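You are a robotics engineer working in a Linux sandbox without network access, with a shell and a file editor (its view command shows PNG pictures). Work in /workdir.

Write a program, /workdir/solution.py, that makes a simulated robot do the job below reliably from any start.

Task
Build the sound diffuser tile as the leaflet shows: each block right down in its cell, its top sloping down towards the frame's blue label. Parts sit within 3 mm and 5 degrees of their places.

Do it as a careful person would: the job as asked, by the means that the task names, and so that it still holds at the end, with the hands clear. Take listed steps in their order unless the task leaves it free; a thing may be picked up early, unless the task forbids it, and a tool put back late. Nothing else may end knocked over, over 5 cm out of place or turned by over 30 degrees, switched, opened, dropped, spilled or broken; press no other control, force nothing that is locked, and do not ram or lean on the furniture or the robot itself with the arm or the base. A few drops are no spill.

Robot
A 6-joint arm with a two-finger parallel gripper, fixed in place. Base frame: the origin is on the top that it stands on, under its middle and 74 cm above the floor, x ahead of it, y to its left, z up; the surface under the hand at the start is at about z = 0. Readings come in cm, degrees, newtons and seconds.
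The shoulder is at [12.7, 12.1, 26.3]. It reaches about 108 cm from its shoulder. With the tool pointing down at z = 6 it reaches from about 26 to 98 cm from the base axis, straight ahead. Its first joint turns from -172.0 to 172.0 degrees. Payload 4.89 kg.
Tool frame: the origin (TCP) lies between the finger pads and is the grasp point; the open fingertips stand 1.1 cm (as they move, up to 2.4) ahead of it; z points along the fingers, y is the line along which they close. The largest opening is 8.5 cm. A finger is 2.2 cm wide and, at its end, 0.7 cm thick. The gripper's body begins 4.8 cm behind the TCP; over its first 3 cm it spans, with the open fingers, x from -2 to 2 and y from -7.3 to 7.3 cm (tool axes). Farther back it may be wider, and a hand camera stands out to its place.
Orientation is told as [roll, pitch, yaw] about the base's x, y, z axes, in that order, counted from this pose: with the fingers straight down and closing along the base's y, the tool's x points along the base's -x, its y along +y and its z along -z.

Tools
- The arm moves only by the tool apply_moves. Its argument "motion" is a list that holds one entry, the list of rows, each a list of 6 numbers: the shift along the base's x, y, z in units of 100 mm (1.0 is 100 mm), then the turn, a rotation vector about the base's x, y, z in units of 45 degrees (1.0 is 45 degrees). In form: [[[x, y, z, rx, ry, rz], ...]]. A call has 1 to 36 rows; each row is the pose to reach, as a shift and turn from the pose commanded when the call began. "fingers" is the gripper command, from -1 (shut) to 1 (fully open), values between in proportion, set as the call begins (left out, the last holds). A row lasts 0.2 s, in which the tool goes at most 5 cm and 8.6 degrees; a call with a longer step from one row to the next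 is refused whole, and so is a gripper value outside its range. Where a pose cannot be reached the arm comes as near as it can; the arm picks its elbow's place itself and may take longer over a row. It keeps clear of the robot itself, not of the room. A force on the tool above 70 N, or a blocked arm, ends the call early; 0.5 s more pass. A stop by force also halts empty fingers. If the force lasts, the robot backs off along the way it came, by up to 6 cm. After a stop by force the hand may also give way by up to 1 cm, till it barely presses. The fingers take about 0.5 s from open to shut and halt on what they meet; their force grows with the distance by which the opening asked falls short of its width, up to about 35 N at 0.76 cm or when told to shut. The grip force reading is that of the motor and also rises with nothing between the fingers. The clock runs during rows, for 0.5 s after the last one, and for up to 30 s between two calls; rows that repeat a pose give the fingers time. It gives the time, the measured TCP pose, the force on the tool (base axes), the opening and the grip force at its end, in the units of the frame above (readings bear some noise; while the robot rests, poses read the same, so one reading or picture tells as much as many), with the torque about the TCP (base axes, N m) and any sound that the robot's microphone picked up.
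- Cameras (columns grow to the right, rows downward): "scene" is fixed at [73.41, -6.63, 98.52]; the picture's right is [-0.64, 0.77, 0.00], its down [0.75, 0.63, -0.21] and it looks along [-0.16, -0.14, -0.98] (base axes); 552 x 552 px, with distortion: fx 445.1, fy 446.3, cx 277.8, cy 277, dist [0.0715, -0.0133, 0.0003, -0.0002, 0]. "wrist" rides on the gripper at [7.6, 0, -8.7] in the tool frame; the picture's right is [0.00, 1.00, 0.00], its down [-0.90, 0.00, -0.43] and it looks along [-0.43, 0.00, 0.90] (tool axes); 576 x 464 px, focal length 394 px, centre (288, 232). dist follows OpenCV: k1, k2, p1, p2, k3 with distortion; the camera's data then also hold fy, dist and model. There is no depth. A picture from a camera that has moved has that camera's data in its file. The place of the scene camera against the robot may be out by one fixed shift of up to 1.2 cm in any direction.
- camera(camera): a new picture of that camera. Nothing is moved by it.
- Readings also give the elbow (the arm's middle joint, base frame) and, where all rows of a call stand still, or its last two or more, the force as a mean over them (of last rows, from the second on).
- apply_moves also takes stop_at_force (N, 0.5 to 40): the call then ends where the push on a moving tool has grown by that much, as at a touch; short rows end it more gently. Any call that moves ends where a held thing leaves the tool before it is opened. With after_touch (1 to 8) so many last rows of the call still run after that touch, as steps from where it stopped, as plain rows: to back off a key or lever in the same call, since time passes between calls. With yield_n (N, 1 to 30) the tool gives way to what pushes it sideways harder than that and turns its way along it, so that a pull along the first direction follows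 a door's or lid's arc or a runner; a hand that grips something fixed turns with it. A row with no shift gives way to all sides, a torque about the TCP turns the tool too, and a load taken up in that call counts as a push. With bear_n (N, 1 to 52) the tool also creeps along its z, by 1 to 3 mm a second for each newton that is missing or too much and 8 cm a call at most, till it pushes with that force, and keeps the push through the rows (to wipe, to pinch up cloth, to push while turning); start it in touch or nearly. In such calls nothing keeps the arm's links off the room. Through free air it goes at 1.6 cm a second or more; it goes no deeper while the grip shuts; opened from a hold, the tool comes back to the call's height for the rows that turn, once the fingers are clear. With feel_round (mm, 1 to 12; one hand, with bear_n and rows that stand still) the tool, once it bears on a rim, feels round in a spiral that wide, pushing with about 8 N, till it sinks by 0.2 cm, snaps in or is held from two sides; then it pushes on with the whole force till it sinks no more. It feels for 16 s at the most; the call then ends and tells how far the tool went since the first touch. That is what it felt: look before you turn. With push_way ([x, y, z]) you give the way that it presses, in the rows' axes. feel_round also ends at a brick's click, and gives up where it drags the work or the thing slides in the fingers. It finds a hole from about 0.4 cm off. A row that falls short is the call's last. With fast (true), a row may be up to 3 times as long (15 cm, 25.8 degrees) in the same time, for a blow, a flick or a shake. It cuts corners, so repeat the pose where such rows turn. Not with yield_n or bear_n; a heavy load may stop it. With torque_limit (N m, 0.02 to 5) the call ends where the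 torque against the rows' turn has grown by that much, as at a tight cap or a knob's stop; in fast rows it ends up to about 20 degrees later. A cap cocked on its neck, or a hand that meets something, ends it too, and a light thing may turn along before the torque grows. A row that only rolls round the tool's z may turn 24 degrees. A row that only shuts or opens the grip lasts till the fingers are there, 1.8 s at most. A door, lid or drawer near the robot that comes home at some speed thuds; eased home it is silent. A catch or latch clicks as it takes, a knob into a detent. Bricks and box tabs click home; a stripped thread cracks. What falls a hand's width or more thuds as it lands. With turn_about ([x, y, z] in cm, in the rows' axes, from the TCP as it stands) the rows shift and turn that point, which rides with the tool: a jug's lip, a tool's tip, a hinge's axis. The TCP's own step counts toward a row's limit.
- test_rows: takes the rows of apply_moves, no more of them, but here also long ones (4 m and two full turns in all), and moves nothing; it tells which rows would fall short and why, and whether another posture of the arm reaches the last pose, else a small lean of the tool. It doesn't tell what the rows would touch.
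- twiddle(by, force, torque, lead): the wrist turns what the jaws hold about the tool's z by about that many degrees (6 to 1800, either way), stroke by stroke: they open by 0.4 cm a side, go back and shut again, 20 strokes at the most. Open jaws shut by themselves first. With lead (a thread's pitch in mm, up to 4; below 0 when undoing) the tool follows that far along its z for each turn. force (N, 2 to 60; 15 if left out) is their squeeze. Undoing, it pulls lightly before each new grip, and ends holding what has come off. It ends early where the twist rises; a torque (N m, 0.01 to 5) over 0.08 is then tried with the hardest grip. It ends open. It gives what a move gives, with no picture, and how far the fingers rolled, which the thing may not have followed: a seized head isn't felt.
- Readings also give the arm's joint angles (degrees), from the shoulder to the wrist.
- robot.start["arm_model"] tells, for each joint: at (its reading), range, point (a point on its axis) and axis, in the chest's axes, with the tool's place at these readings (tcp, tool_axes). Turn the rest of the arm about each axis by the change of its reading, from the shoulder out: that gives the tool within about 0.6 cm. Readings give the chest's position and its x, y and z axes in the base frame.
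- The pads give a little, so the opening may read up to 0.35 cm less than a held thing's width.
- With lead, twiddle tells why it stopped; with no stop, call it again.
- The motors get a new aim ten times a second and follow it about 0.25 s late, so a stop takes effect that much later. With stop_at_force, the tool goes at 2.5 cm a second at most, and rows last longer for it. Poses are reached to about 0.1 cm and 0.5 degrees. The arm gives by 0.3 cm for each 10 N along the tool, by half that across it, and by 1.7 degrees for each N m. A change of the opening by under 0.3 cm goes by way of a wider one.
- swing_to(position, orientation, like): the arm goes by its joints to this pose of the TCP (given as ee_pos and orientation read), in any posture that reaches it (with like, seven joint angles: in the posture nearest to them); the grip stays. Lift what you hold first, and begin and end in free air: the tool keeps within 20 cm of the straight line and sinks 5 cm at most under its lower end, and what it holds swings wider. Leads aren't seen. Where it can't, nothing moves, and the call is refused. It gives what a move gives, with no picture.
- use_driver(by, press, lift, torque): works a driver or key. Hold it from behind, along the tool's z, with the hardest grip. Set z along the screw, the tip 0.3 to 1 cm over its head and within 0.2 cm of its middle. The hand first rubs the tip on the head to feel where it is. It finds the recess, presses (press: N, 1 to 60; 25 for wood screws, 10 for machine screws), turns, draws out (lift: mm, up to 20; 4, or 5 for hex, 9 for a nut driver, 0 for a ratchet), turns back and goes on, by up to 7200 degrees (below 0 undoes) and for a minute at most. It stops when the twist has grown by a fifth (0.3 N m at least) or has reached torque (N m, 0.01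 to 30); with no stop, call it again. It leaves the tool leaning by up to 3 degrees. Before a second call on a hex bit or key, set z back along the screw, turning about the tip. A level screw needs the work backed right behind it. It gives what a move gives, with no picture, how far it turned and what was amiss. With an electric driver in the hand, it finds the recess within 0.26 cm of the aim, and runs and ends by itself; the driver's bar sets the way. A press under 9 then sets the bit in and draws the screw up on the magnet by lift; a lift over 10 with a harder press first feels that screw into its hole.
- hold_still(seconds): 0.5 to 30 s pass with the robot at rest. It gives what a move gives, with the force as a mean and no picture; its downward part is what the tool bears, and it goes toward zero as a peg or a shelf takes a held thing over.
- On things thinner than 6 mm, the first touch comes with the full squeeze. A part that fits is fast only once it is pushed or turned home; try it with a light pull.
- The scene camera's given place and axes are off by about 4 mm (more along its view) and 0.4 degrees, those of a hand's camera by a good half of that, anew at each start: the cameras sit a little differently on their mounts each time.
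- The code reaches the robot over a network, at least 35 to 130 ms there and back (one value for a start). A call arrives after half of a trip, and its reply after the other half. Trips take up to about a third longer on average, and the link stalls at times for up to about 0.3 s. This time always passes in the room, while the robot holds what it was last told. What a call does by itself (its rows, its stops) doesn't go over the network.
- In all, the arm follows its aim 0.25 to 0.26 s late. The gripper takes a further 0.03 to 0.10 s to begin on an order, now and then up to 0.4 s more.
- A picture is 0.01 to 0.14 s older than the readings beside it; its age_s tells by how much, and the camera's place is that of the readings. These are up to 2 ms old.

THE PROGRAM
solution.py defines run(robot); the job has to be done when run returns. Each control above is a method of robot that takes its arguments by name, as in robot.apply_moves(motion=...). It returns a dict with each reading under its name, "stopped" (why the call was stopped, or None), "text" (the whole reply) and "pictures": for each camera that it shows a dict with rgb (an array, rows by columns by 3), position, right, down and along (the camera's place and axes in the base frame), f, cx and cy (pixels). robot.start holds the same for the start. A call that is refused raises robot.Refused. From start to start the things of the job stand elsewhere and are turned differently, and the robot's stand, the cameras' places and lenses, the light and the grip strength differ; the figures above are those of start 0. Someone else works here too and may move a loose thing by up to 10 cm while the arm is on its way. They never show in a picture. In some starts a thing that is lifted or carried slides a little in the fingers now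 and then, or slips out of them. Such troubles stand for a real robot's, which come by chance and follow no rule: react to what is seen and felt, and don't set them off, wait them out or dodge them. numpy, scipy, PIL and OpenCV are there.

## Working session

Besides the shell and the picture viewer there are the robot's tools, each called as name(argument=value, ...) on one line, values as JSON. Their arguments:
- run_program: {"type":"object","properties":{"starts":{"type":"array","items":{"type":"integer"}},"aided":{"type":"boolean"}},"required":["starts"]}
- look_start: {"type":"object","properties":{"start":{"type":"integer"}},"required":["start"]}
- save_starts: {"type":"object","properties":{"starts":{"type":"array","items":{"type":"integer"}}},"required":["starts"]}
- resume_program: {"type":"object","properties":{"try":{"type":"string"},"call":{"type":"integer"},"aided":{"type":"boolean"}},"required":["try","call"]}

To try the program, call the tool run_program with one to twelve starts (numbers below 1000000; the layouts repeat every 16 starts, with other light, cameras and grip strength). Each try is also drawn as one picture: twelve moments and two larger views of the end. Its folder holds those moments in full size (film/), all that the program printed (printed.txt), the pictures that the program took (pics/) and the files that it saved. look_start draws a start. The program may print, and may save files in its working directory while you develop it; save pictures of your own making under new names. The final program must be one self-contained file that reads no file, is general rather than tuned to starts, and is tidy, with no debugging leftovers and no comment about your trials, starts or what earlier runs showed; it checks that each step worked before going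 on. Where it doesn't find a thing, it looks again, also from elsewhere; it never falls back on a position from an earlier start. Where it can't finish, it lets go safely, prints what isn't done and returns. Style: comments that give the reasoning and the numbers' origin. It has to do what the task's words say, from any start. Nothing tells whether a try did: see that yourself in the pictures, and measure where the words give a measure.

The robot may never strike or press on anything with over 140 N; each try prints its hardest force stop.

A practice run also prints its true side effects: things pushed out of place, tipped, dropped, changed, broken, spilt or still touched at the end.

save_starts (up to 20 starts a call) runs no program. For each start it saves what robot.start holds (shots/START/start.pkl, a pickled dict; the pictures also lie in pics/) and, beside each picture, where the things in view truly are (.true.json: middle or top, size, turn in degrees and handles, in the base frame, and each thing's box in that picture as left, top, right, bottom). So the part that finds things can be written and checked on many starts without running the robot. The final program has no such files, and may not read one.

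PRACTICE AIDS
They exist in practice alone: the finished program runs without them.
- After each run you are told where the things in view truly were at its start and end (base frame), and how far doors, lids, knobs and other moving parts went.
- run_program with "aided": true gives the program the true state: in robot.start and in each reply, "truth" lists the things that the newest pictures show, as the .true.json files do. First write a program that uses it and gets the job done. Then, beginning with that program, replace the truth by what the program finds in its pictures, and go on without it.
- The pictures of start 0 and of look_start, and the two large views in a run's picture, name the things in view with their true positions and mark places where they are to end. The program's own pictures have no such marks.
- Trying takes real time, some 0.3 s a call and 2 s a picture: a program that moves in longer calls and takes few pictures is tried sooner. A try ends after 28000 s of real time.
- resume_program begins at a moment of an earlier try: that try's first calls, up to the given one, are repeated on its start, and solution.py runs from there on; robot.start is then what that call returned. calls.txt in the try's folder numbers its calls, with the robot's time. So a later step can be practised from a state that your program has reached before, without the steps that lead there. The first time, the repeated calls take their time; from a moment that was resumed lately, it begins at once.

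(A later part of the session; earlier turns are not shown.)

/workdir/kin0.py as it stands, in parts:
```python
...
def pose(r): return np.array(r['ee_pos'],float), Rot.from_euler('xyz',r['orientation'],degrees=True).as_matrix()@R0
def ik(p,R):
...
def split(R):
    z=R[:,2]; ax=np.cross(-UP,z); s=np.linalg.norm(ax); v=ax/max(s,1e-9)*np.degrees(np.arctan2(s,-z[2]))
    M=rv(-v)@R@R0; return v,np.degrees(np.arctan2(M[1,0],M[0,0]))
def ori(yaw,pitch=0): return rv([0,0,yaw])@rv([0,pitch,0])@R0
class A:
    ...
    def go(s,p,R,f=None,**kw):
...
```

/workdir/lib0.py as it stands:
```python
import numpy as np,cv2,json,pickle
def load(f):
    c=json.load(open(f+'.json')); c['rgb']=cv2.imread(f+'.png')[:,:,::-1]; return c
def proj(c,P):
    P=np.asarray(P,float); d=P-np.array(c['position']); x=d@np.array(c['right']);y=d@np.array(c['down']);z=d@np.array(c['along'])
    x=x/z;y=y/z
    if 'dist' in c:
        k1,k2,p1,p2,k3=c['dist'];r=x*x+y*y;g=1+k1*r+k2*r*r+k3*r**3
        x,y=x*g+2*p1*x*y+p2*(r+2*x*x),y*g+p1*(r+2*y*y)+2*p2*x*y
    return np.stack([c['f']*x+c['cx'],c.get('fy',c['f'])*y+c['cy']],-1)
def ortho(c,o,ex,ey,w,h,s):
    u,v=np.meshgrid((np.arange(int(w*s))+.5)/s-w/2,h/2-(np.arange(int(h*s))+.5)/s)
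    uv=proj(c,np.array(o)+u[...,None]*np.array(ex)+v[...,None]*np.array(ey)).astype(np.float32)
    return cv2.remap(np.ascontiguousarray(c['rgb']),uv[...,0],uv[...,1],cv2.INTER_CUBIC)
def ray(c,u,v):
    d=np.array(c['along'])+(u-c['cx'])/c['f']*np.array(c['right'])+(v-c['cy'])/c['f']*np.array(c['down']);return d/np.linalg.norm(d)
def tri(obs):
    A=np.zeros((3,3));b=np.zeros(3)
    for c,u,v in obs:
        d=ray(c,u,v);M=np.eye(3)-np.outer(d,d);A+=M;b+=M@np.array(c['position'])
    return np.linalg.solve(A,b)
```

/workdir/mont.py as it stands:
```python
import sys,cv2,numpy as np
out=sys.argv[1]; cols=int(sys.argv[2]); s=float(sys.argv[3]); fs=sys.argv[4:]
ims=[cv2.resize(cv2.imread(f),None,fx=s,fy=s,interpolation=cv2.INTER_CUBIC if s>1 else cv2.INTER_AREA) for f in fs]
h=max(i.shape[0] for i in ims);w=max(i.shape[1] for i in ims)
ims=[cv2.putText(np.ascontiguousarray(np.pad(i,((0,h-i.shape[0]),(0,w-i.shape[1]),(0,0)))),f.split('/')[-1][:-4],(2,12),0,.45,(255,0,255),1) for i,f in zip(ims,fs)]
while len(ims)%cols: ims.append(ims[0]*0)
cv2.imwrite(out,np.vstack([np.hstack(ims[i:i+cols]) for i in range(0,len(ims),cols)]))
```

View /workdir/v/a.png

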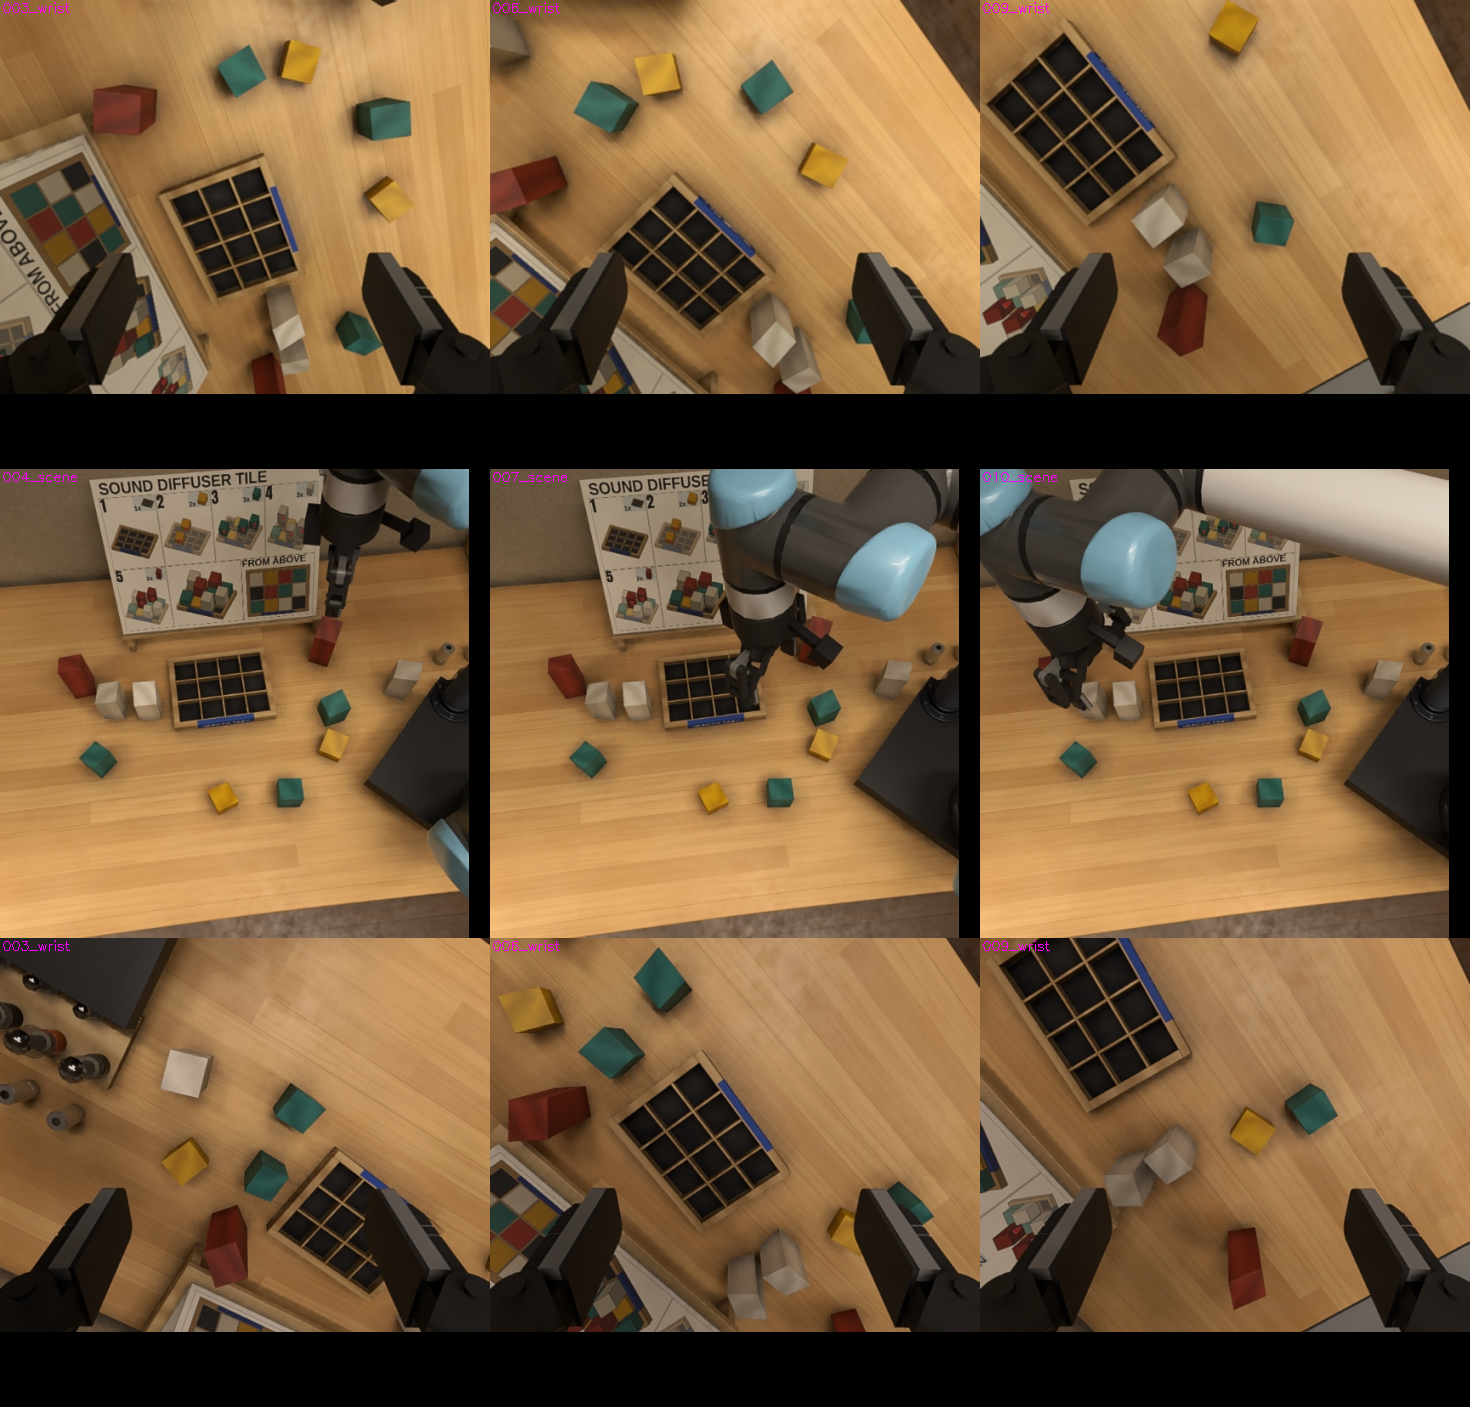

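```bash
cd /workdir; python -c "
import pickle
L=pickle.load(open('runs/004_start3/log.pkl','rb'))
print(L[1]['arm']['text'], L[1]['arm'].keys())
"
cat kin0.py > solution.py; cat >> solution.py <<'E'
def run(robot):
    import sys; out=sys.stdout; sys.stdout=open('o.txt','w')
    a=A(robot)
    def sh(tag,r): a.r=r; print(tag,r['time'],r['ee_pos'],r['orientation'],r['contact_force'],r.get('mean force'),r['stopped'])
    a.go([55,-15,25],ori(-20))
    for k in range(2): sh('hold',robot.hold_still(seconds=.5))
    for k in range(4): sh('zero',robot.apply_moves(motion=[[[0]*6]]))
    for k in range(6): sh('dz-1mm',robot.apply_moves(motion=[[[0,0,-.01,0,0,0]]]))
    for k in range(6): sh('dx.3mm',robot.apply_moves(motion=[[[0.003,0,0,0,0,0]]]))
    for k in range(6): sh('dz-1cm',robot.apply_moves(motion=[[[0,0,-.05,0,0,0],[0,0,-.1,0,0,0],[0,0,-.1,0,0,0]]]))
    for k in range(4): sh('dz+1cm f',robot.apply_moves(motion=[[[0,0,.05,0,0,0],[0,0,.1,0,0,0]]],stop_at_force=5))
    for k in range(4):
        s=(-1)**k
        sh('dx20',robot.apply_moves(motion=[[[s*.4*j,0,0,0,0,0] for j in (1,2,3,4,5,5)]]))
        sh('   hold',robot.hold_still(seconds=1))
        sh('   zero',robot.apply_moves(motion=[[[0]*6]]))
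    for k in range(4):
        s=(-1)**k
        sh('dx20 slow',robot.apply_moves(motion=[[[s*2*(.5-.5*np.cos(np.pi*j/12)),0,0,0,0,0] for j in range(1,13)]]))
    for p,y,pt in (([7,-32,38],-100,10),([7,-32,38],-100,0),([7,-35,30],-100,0),([-10,-27,20],-130,0),([-10,-27,8],-130,0),([-10,-27,8],-40,0),([-10,-27,8],-220,0),([10,-30,5],-100,0),([10,-30,5],-10,0),([10,-30,5],-190,0),([20,-22,25],-60,0)):
        p0,Ra=pose(a.r); R=ori(y,pt); d=np.array(p)-p0; w=Rot.from_matrix(R@Ra.T).as_rotvec(degrees=True)
        m=np.array([35,-45,25])-p0
        print(p,y,pt,ik(np.array(p,float),R),robot.test_rows(motion=[[list(np.r_[m/10,w/90]),list(np.r_[d/10,w/45])]]))
    sys.stdout.close(); sys.stdout=out
E
```

```text
time: 4.2
ee_pos: [5.32, -41.57, 39.78]
orientation: [4.0, 4.1, -63.1]
contact_force: [0.3, 0.2, 0.4]
ft_torque: [0.02, -0.03, -0.02]
gripper_width: 8.53
grasp_force: 0.1
joint angles: [-109.6, -9.8, 0.0, 104.7, 89.2, 90.2, -46.4]
elbow: [9.32, 6.8, 68.27]
out of reach, approached as far as the arm can: row 9 (row 9: the arm would meet the robot's body; short by 0.4 cm and 2.0 degrees)
joints allow a turn about the tool's z of: [220.0, -120.0]
chest position: [0.03, 0.0, 26.33]
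chest axes: [[1.0, 0.0, 0.0], [0.0, 1.0, 0.0], [0.0, 0.0, 1.0]] dict_keys(['stopped', 'text', 'time', 'ee_pos', 'orientation', 'contact_force', 'ft_torque', 'gripper_width', 'grasp_force', 'joint angles', 'elbow', 'out of reach, approached as far as the arm can', "joints allow a turn about the tool's z of", 'chest position', 'chest axes', 'truth', 'pictures'])
```

run_program(starts=[13])

```text
start 13: the program ran to its end; ended at 54 s after 56 calls; force stops 0; side effects: none; picture: runs/005_start13/film.png
truly, at the start (base frame, cm): diffuser frame middle [55.8, -31.9, 1.3], turned 173.0 degrees; short diffuser block middle [80.9, -24.4, 2.3], turned -67.0 degrees; short diffuser block middle [28.1, -34.9, 2.3], turned 154.0 degrees; medium diffuser block middle [37.4, -20.2, 3.5], turned -4.0 degrees; medium diffuser block middle [82.8, -16.1, 3.5], turned 91.0 degrees; medium diffuser block middle [38.9, -30.8, 3.5], turned 87.0 degrees; tall diffuser block middle [76.7, -34.9, 4.8], turned 4.0 degrees; tall diffuser block middle [22.7, -22.9, 4.8], turned -164.0 degrees; tall diffuser block middle [76.3, -41.7, 4.8], turned -24.0 degrees; tallest diffuser block middle [38.8, -41.3, 6.0], turned -129.0 degrees; tallest diffuser block middle [96.2, -36.1, 6.0], turned 154.0 degrees
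truly, at the end (base frame, cm): diffuser frame middle [55.8, -31.9, 1.3], turned 173.0 degrees; short diffuser block middle [80.9, -24.4, 2.3], turned -67.0 degrees; short diffuser block middle [28.1, -34.9, 2.3], turned 154.0 degrees; medium diffuser block middle [37.4, -20.2, 3.5], turned -4.0 degrees; medium diffuser block middle [82.8, -16.1, 3.5], turned 91.0 degrees; medium diffuser block middle [38.9, -30.8, 3.5], turned 87.0 degrees; tall diffuser block middle [76.7, -34.9, 4.8], turned 4.0 degrees; tall diffuser block middle [22.7, -22.9, 4.8], turned -164.0 degrees; tall diffuser block middle [76.3, -41.7, 4.8], turned -24.0 degrees; tallest diffuser block middle [38.8, -41.3, 6.0], turned -129.0 degrees; tallest diffuser block middle [96.2, -36.1, 6.0], turned 154.0 degrees; leaflet middle [58.4, -58.3, 20.3], turned -179.0 degrees
```

```bash
cd /workdir; cat runs/005_start13/o.txt
```

```text
[ 55. -15.  25.] [-0.01  0.06 -0.12] [-0.22 -0.03 -0.  ] [-0.1 -0.  -0.2 -0.4 -0.2 -0.1]
hold 2.6 [54.99, -14.95, 24.9] [-0.2, -0.1, -20.0] [-0.9, 0.4, -0.3] [0.13, 0.38, -0.16] None
hold 3.6 [54.99, -14.95, 24.9] [-0.2, -0.1, -20.0] [-0.7, 0.8, -0.2] [0.39, -0.28, -0.02] None
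zero 4.4 [54.99, -14.95, 24.9] [-0.2, -0.1, -20.0] [0.3, 0.0, 0.0] [0.46, 0.1, -0.27] None
zero 5.1 [54.99, -14.95, 24.9] [-0.2, -0.1, -20.0] [0.7, 0.1, 0.5] [0.16, 0.16, 0.35] None
zero 5.8 [54.99, -14.95, 24.9] [-0.2, -0.1, -20.0] [0.1, -0.5, -0.5] [0.05, 0.0, 0.31] None
zero 6.6 [54.99, -14.95, 24.9] [-0.2, -0.1, -20.0] [0.0, 0.1, 0.7] [0.1, -0.05, -0.07] None
dz-1mm 7.3 [54.99, -14.95, 24.9] [-0.2, -0.1, -20.0] [0.8, -0.2, -0.2] None None
dz-1mm 8.1 [54.98, -14.96, 24.79] [-0.2, -0.1, -20.0] [-0.5, 0.2, -0.2] None None
dz-1mm 8.8 [54.99, -14.95, 24.68] [-0.2, -0.1, -20.0] [0.7, 0.6, 0.0] None None
dz-1mm 9.6 [55.03, -15.06, 24.66] [-0.2, -0.1, -20.0] [0.2, -0.1, 0.1] None None
dz-1mm 10.3 [55.01, -15.05, 24.51] [-0.2, -0.1, -20.0] [0.7, -0.4, 0.0] None None
dz-1mm 11.0 [55.01, -15.04, 24.39] [-0.2, -0.1, -20.0] [0.4, -0.5, 0.4] None None
dx.3mm 11.8 [55.01, -15.04, 24.4] [-0.2, -0.1, -20.0] [0.8, -0.3, -0.8] None None
dx.3mm 12.5 [55.01, -15.04, 24.4] [-0.2, -0.1, -20.0] [0.0, 0.5, 0.1] None None
dx.3mm 13.2 [55.01, -15.04, 24.4] [-0.2, -0.1, -20.0] [0.3, -0.6, 0.3] None None
dx.3mm 14.0 [55.01, -15.04, 24.4] [-0.2, -0.1, -20.0] [-0.2, 0.2, 0.3] None None
dx.3mm 14.7 [55.09, -15.0, 24.4] [-0.2, -0.1, -20.0] [-0.3, 0.1, 0.0] None None
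dx.3mm 15.5 [55.08, -15.0, 24.4] [-0.2, -0.1, -20.0] [0.2, 0.6, 0.1] None None
dz-1cm 16.6 [55.14, -15.03, 23.4] [-0.2, -0.1, -20.0] [0.6, 0.0, 0.2] None None
dz-1cm 17.8 [55.11, -14.92, 22.44] [-0.2, -0.1, -20.0] [0.1, -0.9, -0.4] None None
dz-1cm 18.9 [55.14, -14.98, 21.41] [-0.2, -0.1, -20.0] [0.7, 0.6, -0.9] None None
dz-1cm 20.0 [55.18, -14.99, 20.41] [-0.2, -0.1, -20.0] [-0.8, 0.3, -0.2] None None
dz-1cm 21.2 [55.15, -15.07, 19.4] [-0.2, -0.1, -20.0] [-0.1, 0.4, -0.2] None None
dz-1cm 22.3 [55.17, -15.07, 18.39] [-0.2, -0.1, -20.0] [-0.3, 0.4, 0.7] None None
dz+1cm f 23.3 [55.2, -15.02, 19.42] [-0.2, -0.1, -20.0] [-0.5, 1.0, 1.5] None None
dz+1cm f 24.2 [55.17, -14.93, 20.44] [-0.2, -0.2, -20.0] [-0.9, -0.4, -0.8] None None
dz+1cm f 25.1 [55.08, -14.93, 21.42] [-0.2, -0.1, -20.0] [-0.1, 0.0, -0.4] None None
dz+1cm f 26.1 [55.15, -14.88, 22.4] [-0.2, -0.1, -20.0] [0.2, -0.3, 0.6] None None
dx20 27.8 [75.12, -14.93, 22.25] [-0.2, 0.0, -20.0] [0.5, -1.2, -0.2] None None
   hold 29.4 [75.1, -14.96, 22.25] [-0.2, -0.1, -20.0] [0.1, -0.1, 0.0] [-0.22, 0.3, -0.04] None
   zero 30.1 [75.1, -14.96, 22.25] [-0.2, -0.1, -20.0] [-0.4, -0.2, 0.8] [-0.01, 0.09, 0.23] None
dx20 31.9 [55.22, -15.09, 22.39] [-0.2, -0.2, -20.0] [0.1, -0.1, 0.4] None None
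   hold 33.5 [55.25, -15.09, 22.39] [-0.2, -0.1, -20.0] [-0.5, -0.8, -0.6] [0.07, 0.04, 0.04] None
   zero 34.2 [55.25, -15.09, 22.39] [-0.2, -0.1, -20.0] [-0.7, -0.1, 0.2] [0.26, -0.25, 0.11] None
dx20 35.9 [75.02, -14.88, 22.45] [-0.2, 0.0, -20.0] [0.5, 0.3, 0.8] None None
   hold 37.5 [75.0, -14.91, 22.46] [-0.2, -0.1, -20.0] [-0.3, 0.1, -0.9] [-0.16, -0.12, -0.02] None
   zero 38.2 [75.0, -14.91, 22.46] [-0.2, -0.1, -20.0] [0.3, 0.9, 0.6] [0.16, -0.03, 0.12] None
dx20 40.0 [54.95, -14.82, 22.34] [-0.1, -0.2, -20.0] [0.0, -0.2, 0.6] None None
   hold 41.5 [54.99, -14.83, 22.35] [-0.2, -0.1, -20.0] [0.0, 0.5, 0.2] [-0.05, -0.02, 0.03] None
   zero 42.2 [54.99, -14.83, 22.35] [-0.2, -0.1, -20.0] [0.2, 0.1, 0.2] [-0.03, 0.19, 0.08] None
dx20 slow 45.2 [75.21, -14.98, 22.3] [-0.2, -0.1, -20.0] [-0.8, -0.2, -1.0] None None
dx20 slow 48.1 [55.08, -15.01, 22.31] [-0.2, -0.2, -20.0] [-0.2, -1.6, 0.7] None None
dx20 slow 51.1 [75.18, -15.06, 22.3] [-0.2, -0.1, -20.0] [-0.3, 0.4, 0.2] None None
dx20 slow 54.0 [55.08, -15.07, 22.37] [-0.2, -0.2, -20.0] [-0.3, 0.5, -0.4] None None
[7, -32, 38] -100 10 [-111.3355845   -21.27200247  114.73592941   83.65517356   91.9559674
  -11.16773225] {'stopped': None, 'text': "would fall short: row 2 (row 2: the arm would meet the robot's body; short by 3.0 cm and 4.0 degrees; no clear posture reaches the last pose from here; it does with the tool turned by [3.0, 15.0, 3.0] degrees about the base axes)", 'would fall short': "row 2 (row 2: the arm would meet the robot's body; short by 3.0 cm and 4.0 degrees; no clear posture reaches the last pose from here; it does with the tool turned by [3.0, 15.0, 3.0] degrees about the base axes)", 'pictures': {}}
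[7, -32, 38] -100 0 [-112.9528937   -28.21449178  120.48106643   92.26657465   90.
  -12.9528937 ] {'stopped': None, 'text': "would fall short: row 2 (row 2: the arm would meet the robot's body; short by 2.1 cm and 2.0 degrees; another posture of the arm reaches the last pose)", 'would fall short': "row 2 (row 2: the arm would meet the robot's body; short by 2.1 cm and 2.0 degrees; another posture of the arm reaches the last pose)", 'pictures': {}}
[7, -35, 30] -100 0 [-110.8645106   -20.68782913  128.29804472  107.61021558   90.
  -10.8645106 ] {'stopped': None, 'text': "would fall short: row 2 (row 2: the arm would meet the robot's body; short by 2.0 cm and 3.0 degrees; no clear posture reaches the last pose from here; it does with the tool turned by [3.0, 15.0, 0.0] degrees about the base axes)", 'would fall short': "row 2 (row 2: the arm would meet the robot's body; short by 2.0 cm and 3.0 degrees; no clear posture reaches the last pose from here; it does with the tool turned by [3.0, 15.0, 0.0] degrees about the base axes)", 'pictures': {}}
[-10, -27, 20] -130 0 [-145.92542462  -19.06125154  143.67945382  124.61820228   90.
  -15.92542462] {'stopped': None, 'text': "would fall short: row 2 (row 2: the arm would meet the robot's body; short by 20.7 cm and 23.0 degrees; no clear posture reaches the last pose from here)", 'would fall short': "row 2 (row 2: the arm would meet the robot's body; short by 20.7 cm and 23.0 degrees; no clear posture reaches the last pose from here)", 'pictures': {}}
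[-10, -27, 8] -130 0 [-145.92542462    5.24632735  153.05352166  158.29984901   90.
  -15.92542462] {'stopped': None, 'text': "would fall short: row 2 (row 2: the arm would meet the robot's body; short by 22.2 cm and 24.0 degrees; no clear posture reaches the last pose from here)", 'would fall short': "row 2 (row 2: the arm would meet the robot's body; short by 22.2 cm and 24.0 degrees; no clear posture reaches the last pose from here)", 'pictures': {}}
[-10, -27, 8] -40 0 [-145.92542462    5.24632735  153.05352166  158.29984901   90.
 -105.92542462] {'stopped': None, 'text': "would fall short: row 2 (row 2: the arm would meet the robot's body; short by 22.0 cm and 5.0 degrees; no clear posture reaches the last pose from here)", 'would fall short': "row 2 (row 2: the arm would meet the robot's body; short by 22.0 cm and 5.0 degrees; no clear posture reaches the last pose from here)", 'pictures': {}}
[-10, -27, 8] -220 0 [-145.92542462    5.24632735  153.05352166  158.29984901   90.
   74.07457538] {'stopped': None, 'text': 'would fall short: row 2 (row 2: joint 6 at its end (1 is at the shoulder); short by 34.2 cm and 54.0 degrees; no clear posture reaches the last pose from here)', 'would fall short': 'row 2 (row 2: joint 6 at its end (1 is at the shoulder); short by 34.2 cm and 54.0 degrees; no clear posture reaches the last pose from here)', 'pictures': {}}
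[10, -30, 5] -100 0 [-108.68473241   13.1617121   155.8673874   169.0290995    90.
   -8.68473241] {'stopped': None, 'text': 'every row is in reach', 'every row is in reach': '', 'pictures': {}}
[10, -30, 5] -10 0 [-108.68473241   13.1617121   155.8673874   169.0290995    90.
  -98.68473241] {'stopped': None, 'text': 'every row is in reach', 'every row is in reach': '', 'pictures': {}}
[10, -30, 5] -190 0 [-108.68473241   13.1617121   155.8673874   169.0290995    90.
   81.31526759] {'stopped': None, 'text': 'every row is in reach', 'every row is in reach': '', 'pictures': {}}
[20, -22, 25] -60 0 [-88.45053088 -36.27683314 143.12581301 106.84897987  90.
 -28.45053088] {'stopped': None, 'text': 'every row is in reach', 'every row is in reach': '', 'pictures': {}}
```

```bash
cd /workdir; python -c "
from lib0 import *
ims=[]
for s,z in ((5,0),(7,0),(10,0),(15,0),(9,0),(3,0)):
    c=load(f'shots/{s}/pics/000_scene')
    ims.append(c)
out=[]
for z in (7.5,):
  for c in ims:
    o=ortho(c,[0,-8,z],[1,0,0],[0,1,0],60,60,7.5).copy()
    for k in range(-30,31,10):
        cv2.line(o,(int((k+30)*7.5),0),(int((k+30)*7.5),450),(0,255,0) if k==0 else (0,90,0),1)
        y=int((22-k)*7.5); cv2.line(o,(0,y),(450,y),(0,255,0) if k==0 else (0,90,0),1)
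    out.append(np.clip((o/255.)**.6*255,0,255).astype(np.uint8))
cv2.imwrite('v/a.png',np.vstack([np.hstack(out[:3]),np.hstack(out[3:])])[:,:,::-1])
"
```

```text
(no output)
```

View /workdir/v/a.png

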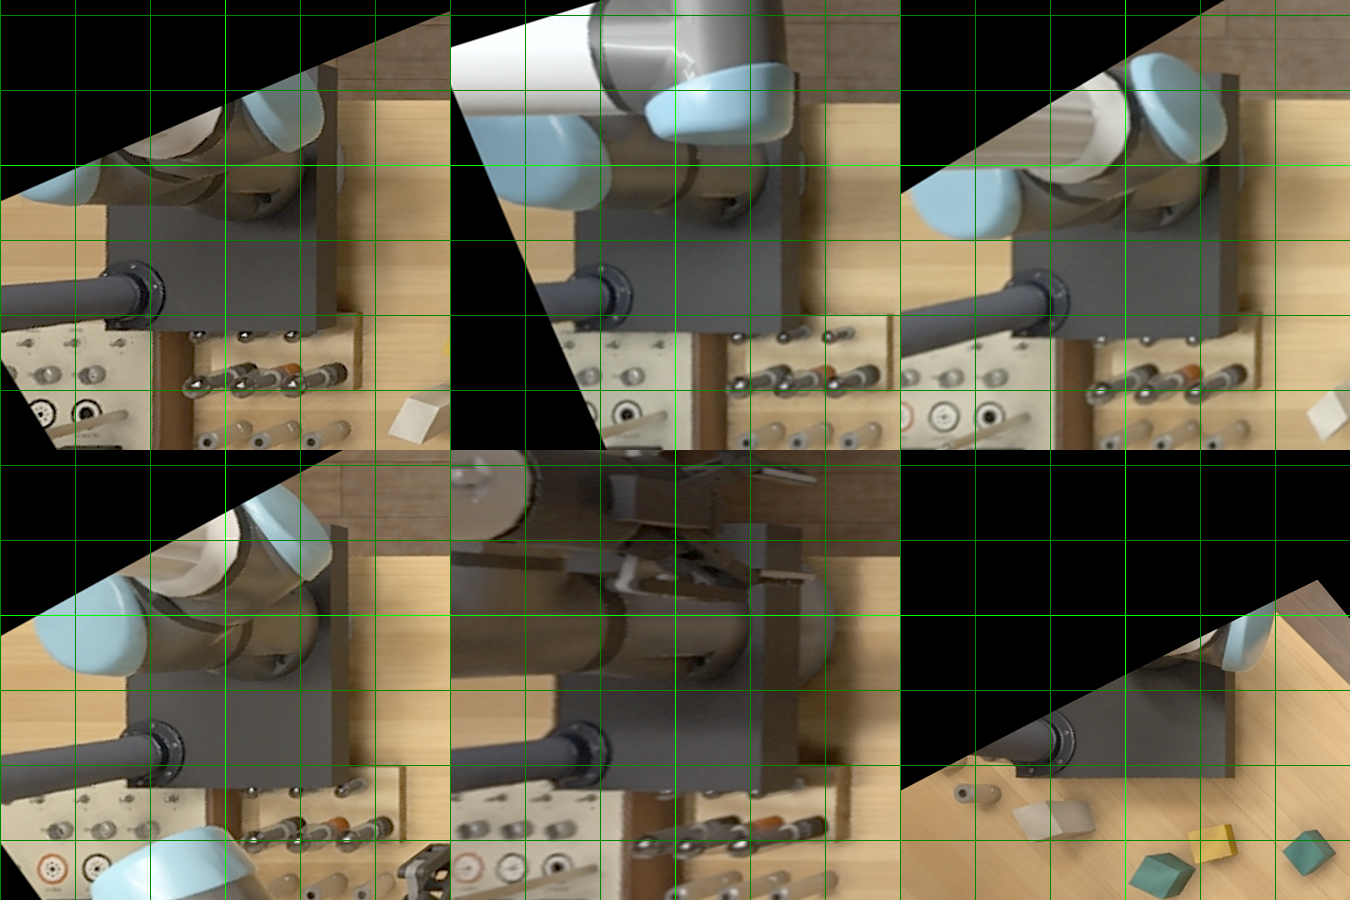

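```bash
cd /workdir; cat > t1.py <<'E'
from kin0 import *
np.set_printoptions(precision=3,suppress=True,linewidth=200)
for s in (0,3,9,13):
    L=pickle.load(open(f'runs/004_start{s}/log.pkl','rb')); X=[]
    for l in L[1:]:
        if 'wrist' not in l['pictures']: continue
        c=l['pictures']['wrist']; p,R=pose(l['arm'])
        A=np.array([c['right'],c['down'],c['along']])@R
        X.append(np.r_[(c['position']-p)@R,A[0],A[2]])
    X=np.array(X); print(s,X.mean(0),X.std(0))
from lib0 import *
E
python t1.py; python -c "
from lib0 import *
out=[]
P='runs/004_start0/pics/'
import glob
fs=sorted(glob.glob(P+'*wrist.png'))[-8:]
print(fs)
"; python mont.py v/a.png 4 0.62 $(ls runs/004_start0/pics/*wrist.png | tail -8) $(ls runs/004_start4/pics/*wrist.png | tail -8)
```

```text
0 [ 7.571  0.009 -8.66  -0.001  1.     0.    -0.431 -0.001  0.903] [0.027 0.02  0.019 0.001 0.    0.001 0.001 0.001 0.   ]
3 [ 7.576 -0.002 -8.66   0.     1.    -0.001 -0.43   0.001  0.903] [0.012 0.017 0.016 0.001 0.    0.001 0.001 0.001 0.   ]
9 [ 7.573 -0.013 -8.649 -0.     1.     0.    -0.43  -0.     0.903] [0.016 0.022 0.022 0.001 0.    0.001 0.    0.001 0.   ]
13 [ 7.567  0.018 -8.647  0.     1.     0.    -0.43  -0.     0.903] [0.025 0.023 0.01  0.    0.    0.001 0.    0.    0.   ]
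['runs/004_start0/pics/028_wrist.png', 'runs/004_start0/pics/030_wrist.png', 'runs/004_start0/pics/033_wrist.png', 'runs/004_start0/pics/035_wrist.png', 'runs/004_start0/pics/038_wrist.png', 'runs/004_start0/pics/040_wrist.png', 'runs/004_start0/pics/043_wrist.png', 'runs/004_start0/pics/045_wrist.png']
```

View /workdir/v/a.png

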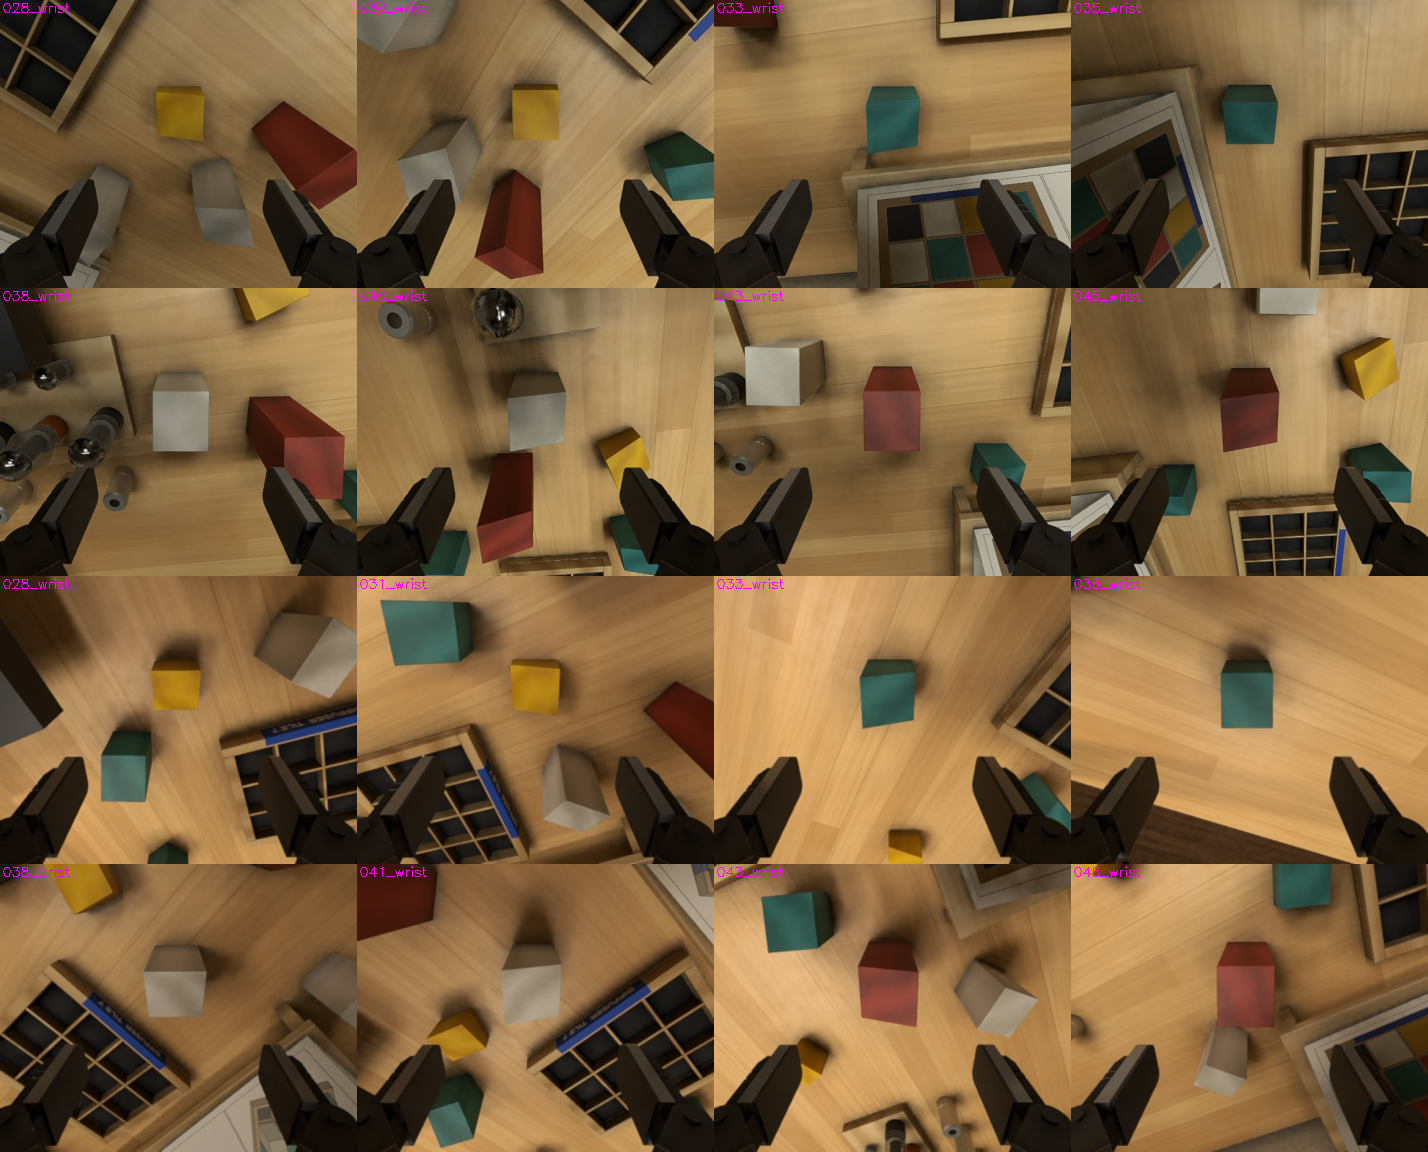

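```bash
cd /workdir; cat > geo0.py <<'E'
import numpy as np,cv2,pickle
from scipy.spatial.transform import Rotation as Rot
np.set_printoptions(precision=3,suppress=True,linewidth=200)
def rv(v): return Rot.from_rotvec(v,degrees=True).as_matrix()
FACES=np.array([(0,3,2,1),(4,5,6,7),(0,1,5,4),(1,2,6,5),(2,3,7,6),(3,0,4,7)])
EDGES=np.array([(0,1),(1,2),(2,3),(3,0),(4,5),(5,6),(6,7),(7,4),(0,4),(1,5),(2,6),(3,7)])
def box(x,y,z): return np.array([(a,b,c) for c in z for a,b in ((x[0],y[0]),(x[1],y[0]),(x[1],y[1]),(x[0],y[1]))],float)
def planes(C):
    n=np.cross(C[FACES[:,2]]-C[FACES[:,0]],C[FACES[:,3]]-C[FACES[:,1]]); n/=np.linalg.norm(n,axis=1,keepdims=True)
    return n,(n*C[FACES[:,0]]).sum(1)
def hidden(P,eye,C,pad=0):
    n,d=planes(C); a=P@n.T-d-pad; b=eye@n.T-d-pad
    with np.errstate(all='ignore'): t=a/(a-b)
    lo=np.where(a>0,np.where(b>0,2,t),0).max(1); hi=np.where((b>0)&(a<=0),t,1).min(1)
    return lo<hi
class View:
    def __init__(s,c):
        s.c=c; s.rgb=c['rgb']; s.sm=cv2.GaussianBlur(c['rgb'].astype(np.float32),(0,0),.7)
        s.p=np.array(c['position']); u,_,v=np.linalg.svd(np.array([c['right'],c['down'],c['along']])); s.A=u@v
    def proj(s,P,m=np.zeros(7)):
        q=((P-s.p)@s.A.T-m[:3])@rv(m[3:6]); x=q[...,0]/q[...,2]; y=q[...,1]/q[...,2]; c=s.c
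        if 'dist' in c:
            k1,k2,p1,p2,k3=c['dist'];r=x*x+y*y;g=1+k1*r+k2*r*r+k3*r**3
            x,y=x*g+2*p1*x*y+p2*(r+2*x*x),y*g+p1*(r+2*y*y)+2*p2*x*y
        k=1+m[6]
        return np.stack([k*c['f']*x+c['cx']-.5,k*c.get('fy',c['f'])*y+c['cy']-.5],-1)
    def edge(s,uv,n,reach,pol=None):
        k=np.arange(-reach-2,reach+3); t=n[:,::-1]*[1,-1]
        pr=0
        for a in (-1.5,0,1.5):
            q=(uv[:,None]+k[None,:,None]*n[:,None]+a*t[:,None]).astype(np.float32)
            pr=pr+cv2.remap(s.sm,q[...,0],q[...,1],cv2.INTER_CUBIC,borderMode=cv2.BORDER_REPLICATE)/3
        g=(pr[:,2:]-pr[:,:-2])/2
        m=np.linalg.norm(g,axis=2) if pol is None else np.maximum(-g.sum(2)/1.73,0)
        pk=(m[:,1:-1]>=m[:,:-2])&(m[:,1:-1]>m[:,2:])
        sc=np.where(pk,m[:,1:-1]*np.exp(-.5*(k[2:-2]/reach)**2),0); j=sc.argmax(1); i=np.arange(len(j))
        a,b,c=m[i,j],m[i,j+1],m[i,j+2]
        return k[2:-2][j]+.5*(a-c)/np.minimum(a-2*b+c,-1e-6),np.where(sc[i,j]>0,b,0)
def fingers(v):
    return None
def wrist_ok(uv):
    u=np.abs(uv[:,0]-288); return (uv[:,1]>4)&(uv[:,1]<458)&(u<283)&~((u>132)&(uv[:,1]>283))
E
cat > t2.py <<'E'
from geo0 import *
from scipy.optimize import least_squares
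def rim(p,c):
    P=[];N=[]
    for i in range(4):
        for j in range(3):
            o=np.array([(i-1.5)*p,(j-1)*p,0])
            for d in ([1,0,0],[-1,0,0],[0,1,0],[0,-1,0]):
                d=np.array(d,float); t=np.cross(d,[0,0,1])
                for a in np.linspace(-1.6,1.6,7): P.append(o+d*c/2+a*t); N.append(-d)
    return np.array(P),np.array(N)
_,N=rim(1,1); Pp=rim(1,0)[0]-rim(0,0)[0]; Pa=rim(0,0)[0]
def blk(w,h,dr):
    C=box((-w/2,w/2),(-w/2,w/2),(0,h)); C[4:6,2]-=dr; return C
for s in (0,3,4,6,9,13):
    L=pickle.load(open(f'runs/004_start{s}/log.pkl','rb'))
    T={}
    for l in L:
        for t in l['truth']: T[(t['name'],tuple(t['centre']))]=t
    fr=[t for t in T.values() if 'frame' in t['name']][0]
    V=[View(l['pictures']['wrist']) for l in L if l.get('tag') in('frame','survey') and 'wrist' in l['pictures']]
    # mount6, f, x,y,z,yaw,pitch,cell,bias
    x=np.r_[np.zeros(7),fr['centre'][:2],2.6,fr['yaw'],4.87,4.57,0]; x0=x.copy()
    sig=np.r_[.3,.3,.3,.5,.5,.5,1e-5,1,1,1e-3,2,.1,.1,.3]
    def W(x): return (Pp*x[11]+Pa-N*x[12]/2)@rv([0,0,x[10]]).T+x[7:10]
    for reach in (6,5,3,2,2):
        M=[]
        for v in V:
            P=W(x); n3=N@rv([0,0,x[10]]).T; t3=np.cross(n3,[0,0,1])
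            uv=v.proj(P,x[:7]); t=v.proj(P+.1*t3,x[:7])-uv; n=t[:,::-1]*[1,-1]; n/=np.linalg.norm(n,axis=1,keepdims=True)
            n*=np.sign(((v.proj(P+.1*n3,x[:7])-uv)*n).sum(1))[:,None]
            wall=((v.proj(P-[0,0,2],x[:7])-uv)*n).sum(1)
            o,g=v.edge(uv,n,reach,1); ok=wrist_ok(uv)&(g>4)&((wall<0)|(wall>5))
            M.append((v,ok,n[ok],(uv*n).sum(1)[ok]+o[ok],wall[ok]<0))
        def res(x):
            P=W(x); return [((v.proj(P[ok],x[:7])*n).sum(1)+x[13]-d) for v,ok,n,d,_ in M]
        x=least_squares(lambda x:np.r_[np.concatenate(res(x))/.3,(x-x0)/sig],x,loss='soft_l1',x_scale=sig).x
    r=res(x)
    print(s,x[:6],x[7:11]-x0[7:11],x[11:])
    print('   mad',np.array([np.median(abs(a)) for a in r]),'hid/vis',np.median(np.concatenate([a[m[4]] for a,m in zip(r,M)])).round(3),np.median(np.concatenate([a[~m[4]] for a,m in zip(r,M)])).round(3))
    m=x[:7]; pickle.dump(m,open(f'runs/004_start{s}/mount.pkl','wb'))
    V=[View(l['pictures']['wrist']) for l in L[1:] if 'wrist' in l['pictures']]
    B=[t for t in T.values() if 'block' in t['name']]; H={'short':4.55,'medium':7.05,'tall':9.55,'tallest':12.05}
    S=[blk(4.5,H[t['name'].split()[0]],1.6)@rv([0,0,t['yaw']]).T+[*t['centre'][:2],0] for t in B]
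    out=''
    for t,own in zip(B,S):
        VV=[v for v in V if np.linalg.norm(v.p-t['centre'])<33 and wrist_ok(v.proj(own,m)).all()]
        if len(VV)<2: continue
        h=H[t['name'].split()[0]]; y=np.r_[t['centre'][:2],t['yaw'],4.5,h,1.6]; y0=y.copy(); sg=np.r_[1,1,3,.2,.2,.5]
        a=np.linspace(.12,.88,10)[None,:,None]
        def W(y):
            C=blk(*y[3:])@rv([0,0,y[2]]).T+[y[0],y[1],0]; return (C[EDGES[:,0],None]*(1-a)+C[EDGES[:,1],None]*a).reshape(-1,3),np.repeat(C[EDGES[:,1]]-C[EDGES[:,0]],10,0),C
        for reach in (5,4,3,2,2):
            M=[]
            for v in VV:
                P,t3,C=W(y); uv=v.proj(P,m); tt=v.proj(P+.01*t3,m)-uv; n=tt[:,::-1]*[1,-1]; n/=np.linalg.norm(n,axis=1,keepdims=True)
                o,g=v.edge(uv,n,reach); ok=(g>3)&~hidden(P,v.p,C,-.01)
                for q in S:
                    if q is not own: ok&=~hidden(P,v.p,q,.2)
                M.append((v,ok,n[ok],(uv*n).sum(1)[ok]+o[ok]))
            def res(y):
                P=W(y)[0]; return np.concatenate([((v.proj(P[ok],m)*n).sum(1)-d) for v,ok,n,d in M])
            y=least_squares(lambda y:np.r_[res(y)/.3,(y-y0)/sg],y,loss='cauchy',x_scale=sg).x
        print('     ',t['name'][:7],len(VV),y[:3]-y0[:3],y[3:],np.median(abs(res(y))).round(2))
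E
python t2.py
```

```text
0 [-0.117  0.141 -0.384  0.062  0.089 -0.033] [ 0.049  0.026 -0.003 -0.364] [4.89  4.674 0.574]
   mad [0.154 0.075 0.117 0.205 0.198 0.155 0.186 0.245] hid/vis -0.012 0.02
      short d 2 [ 0.047 -0.058 -0.158] [4.453 4.558 1.677] 0.2
      medium  2 [ 0.023 -0.059 -0.122] [4.467 7.039 1.681] 0.18
      tall di 3 [ 0.001  0.007 -0.346] [4.46  9.608 1.733] 0.19
      tallest 3 [-0.039  0.008  0.271] [ 4.452 12.063  1.654] 0.25
3 [-0.053 -0.128 -0.468  0.04  -0.419  0.165] [-0.017 -0.033 -0.004 -0.42 ] [4.891 4.68  0.718]
   mad [0.087 0.11  0.097 0.227 0.163 0.159 0.284 0.239] hid/vis 0.0 -0.021
      short d 4 [ 0.052 -0.005  0.515] [4.451 4.602 1.726] 0.23
      medium  2 [0.009 0.051 0.271] [4.465 6.956 1.615] 0.2
      tall di 2 [ 0.034  0.03  -0.122] [4.472 9.55  1.662] 0.12
      tall di 4 [0.06  0.046 0.418] [4.47  9.56  1.635] 0.21
      tallest 2 [ 0.015 -0.02   0.099] [ 4.476 11.929  1.559] 0.2
4 [0.298 0.176 0.098 0.086 0.001 0.035] [ 0.103 -0.004 -0.024  0.352] [4.888 4.681 0.898]
   mad [0.136 0.089 0.077 0.142 0.146 0.16  0.122 0.093] hid/vis -0.013 0.027
      short d 2 [ 0.08  -0.02  -0.401] [4.424 4.566 1.675] 0.21
      medium  2 [ 0.035 -0.025 -0.112] [4.426 7.095 1.631] 0.22
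      medium  2 [ 0.037 -0.006 -0.672] [4.462 6.993 1.644] 0.21
      medium  2 [ 0.125  0.016 -0.202] [4.438 7.026 1.706] 0.17
      tall di 3 [ 0.092  0.045 -0.702] [4.437 9.548 1.61 ] 0.29
      tall di 2 [0.013 0.016 0.358] [4.467 9.537 1.629] 0.19
      tallest 2 [ 0.094 -0.     0.023] [ 4.43  12.105  1.728] 0.25
6 [ 0.084  0.011 -0.427 -0.281 -0.002 -0.213] [ 0.034  0.053 -0.001  0.144] [4.887 4.689 0.858]
   mad [0.12  0.086 0.105 0.153 0.16  0.121 0.096 0.137] hid/vis -0.008 -0.031
      short d 4 [0.032 0.01  0.709] [4.453 4.532 1.731] 0.26
      medium  2 [0.012 0.028 0.404] [4.463 6.86  1.544] 0.19
      tall di 2 [ 0.023  0.015 -0.32 ] [4.488 9.448 1.761] 0.25
      tallest 3 [ 0.055 -0.004  0.535] [ 4.458 12.045  1.685] 0.27
9 [ 0.266  0.159 -0.528 -0.098 -0.139  0.074] [-0.074 -0.008 -0.009  0.01 ] [4.892 4.712 0.786]
   mad [0.083 0.083 0.093 0.126 0.213 0.232 0.082 0.093] hid/vis -0.015 -0.015
      short d 2 [-0.074  0.032  0.511] [4.456 4.547 1.65 ] 0.13
      medium  2 [-0.037  0.04  -0.397] [4.466 7.06  1.7  ] 0.14
      tall di 2 [-0.004 -0.038 -0.108] [4.455 9.597 1.699] 0.09
      tall di 2 [-0.072 -0.007 -0.11 ] [4.47  9.487 1.582] 0.17
13 [-0.134 -0.062  0.048 -0.38  -0.037 -0.141] [ 0.029 -0.035 -0.058  0.264] [4.887 4.654 0.427]
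   mad [0.11  0.116 0.1   0.154 0.156 0.127 0.169 0.23 ] hid/vis 0.021 0.01
      short d 3 [0.006 0.086 0.23 ] [4.435 4.61  1.795] 0.26
      medium  2 [0.018 0.044 0.251] [4.448 6.962 1.58 ] 0.17
      medium  2 [ 0.044 -0.021  0.455] [4.458 6.952 1.667] 0.19
      tall di 2 [ 0.025  0.044 -0.007] [4.463 9.443 1.595] 0.12
      tall di 2 [-0.059 -0.005  0.429] [4.475 9.462 1.605] 0.15
```

```bash
cd /workdir; cat > t3.py <<'E'
from geo0 import *
import json,glob
H={'short':4.56,'medium':7.06,'tall':9.56,'tallest':12.06}
def blk(h):
    C=box((-2.23,2.23),(-2.23,2.23),(0,h)); C[4:6,2]-=1.62; return C
items=[]
for s in (0,3,4,6,9,13):
    L=pickle.load(open(f'runs/004_start{s}/log.pkl','rb')); m=pickle.load(open(f'runs/004_start{s}/mount.pkl','rb'))
    T={}
    for l in L:
        for t in l['truth']: T[(t['name'],tuple(t['centre']))]=t
    for l in L[1:]:
        if 'wrist' in l['pictures']: items.append((l['pictures']['wrist'],list(T.values()),m))
for s in (1,2,5,7,9,10,13,15):
    d=pickle.load(open(f'shots/{s}/start.pkl','rb')); items.append((d['pictures']['scene'],json.load(open(f'shots/{s}/pics/000_scene.true.json'))['things'],np.zeros(7)))
D={k:[] for k in list(H)+['table']}; refs=[]
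for c,T,m in items:
    v=View(c); h,w=v.rgb.shape[:2]; lab=np.zeros((h,w),np.uint8); al=np.zeros((h,w),np.uint8)
    B=sorted([t for t in T if 'block' in t['name']],key=lambda t:-np.linalg.norm(v.p-t['centre']))
    fr=[t for t in T if 'frame' in t['name']][0]
    def fill(im,C,val):
        if ((C-v.p)@v.A[2]).min()<3: return
        cv2.fillConvexPoly(im,cv2.convexHull(np.round(v.proj(C,m)).astype(np.int32)),val)
    for t in B:
        k=t['name'].split()[0]; C=blk(H[k])@rv([0,0,t['yaw']]).T+[*t['centre'][:2],0]; fill(lab,C,1+list(H).index(k)); fill(al,C,1)
    fill(al,box((-11,11),(-8.5,8.5),(0,2.6))@rv([0,0,fr['yaw']]).T+[*fr['centre'][:2],0],1)
    near=np.zeros((h,w),np.uint8)
    for t in B: 
        if np.linalg.norm(v.p-t['centre'])<120: fill(near,box((-4.5,4.5),(-4.5,4.5),(0,.1))+[*t['centre'][:2],0],1)
    vv,uu=np.mgrid[:h,:w]; ok=wrist_ok(np.c_[uu.ravel(),vv.ravel()]).reshape(h,w) if h==464 else np.ones((h,w),bool)
    Lg=np.log(v.sm+4); F=np.dstack([Lg[...,0]-Lg[...,1],Lg[...,1]-Lg[...,2],Lg[...,1]])
    wood=(F[...,0]>.1)&(F[...,0]<.55)&(F[...,1]>.3)&(F[...,1]<.85)&(F[...,2]>np.log(70))
    ref=np.median(F[wood],0); refs.append(np.r_[ref,wood.mean()]); F=F-ref
    K=np.ones((9,9),np.uint8)
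    for i,k in enumerate(H):
        x=F[(cv2.erode((lab==i+1).astype(np.uint8),K)>0)&ok]; D[k].append(x[::7])
    D['table'].append(F[(near>0)&(cv2.dilate(al,K)==0)&ok][::17])
refs=np.array(refs); print(np.percentile(refs,[0,5,50,95,100],axis=0))
im=np.zeros((700,1400,3),np.uint8)+30
col={'short':(0,220,255),'medium':(200,200,0),'tall':(255,255,255),'tallest':(0,0,255),'table':(60,130,200)}
for k in D:
    x=np.concatenate(D[k]); print(k,len(x),np.percentile(x,[1,5,50,95,99],axis=0).T.round(2).tolist())
    x=x[np.random.default_rng(0).permutation(len(x))[:25000]]
    im[np.clip(400-x[:,1]*280,0,699).astype(int),np.clip(300+x[:,0]*280,0,699).astype(int)]=col[k]
    im[np.clip(400-x[:,1]*280,0,699).astype(int),np.clip(1200+x[:,2]*200,700,1399).astype(int)]=col[k]
for a in np.arange(-1,1.5,.5):
    cv2.line(im,(0,int(400-a*280)),(1400,int(400-a*280)),(0,90,0)); cv2.line(im,(int(300+a*280),0),(int(300+a*280),700),(0,90,0))
cv2.imwrite('v/a.png',im)
E
python t3.py
```

```text
[[0.191 0.384 4.62  0.361]
 [0.201 0.401 4.705 0.427]
 [0.27  0.447 4.847 0.611]
 [0.305 0.512 5.036 0.75 ]
 [0.321 0.548 5.095 0.788]]
short 33580 [[-0.01, -0.0, 0.05, 0.24, 0.27], [0.27, 0.35, 0.84, 1.51, 1.75], [-1.15, -0.94, -0.07, 0.2, 0.29]]
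medium 68383 [[-0.91, -0.89, -0.68, -0.42, -0.34], [-0.39, -0.38, -0.33, -0.01, 0.05], [-1.41, -1.21, -0.55, -0.11, -0.03]]
tall 78459 [[-0.22, -0.2, -0.14, -0.03, 0.02], [-0.36, -0.34, -0.26, -0.09, -0.01], [-0.82, -0.61, -0.1, 0.35, 0.44]]
tallest 50464 [[0.26, 0.32, 0.62, 0.77, 0.81], [-0.34, -0.32, 0.02, 0.22, 0.28], [-1.9, -1.76, -1.26, -0.54, -0.46]]
table 96772 [[-0.06, -0.04, 0.01, 0.07, 0.12], [-0.15, -0.11, -0.01, 0.09, 0.21], [-1.07, -0.69, -0.1, 0.2, 0.29]]
```

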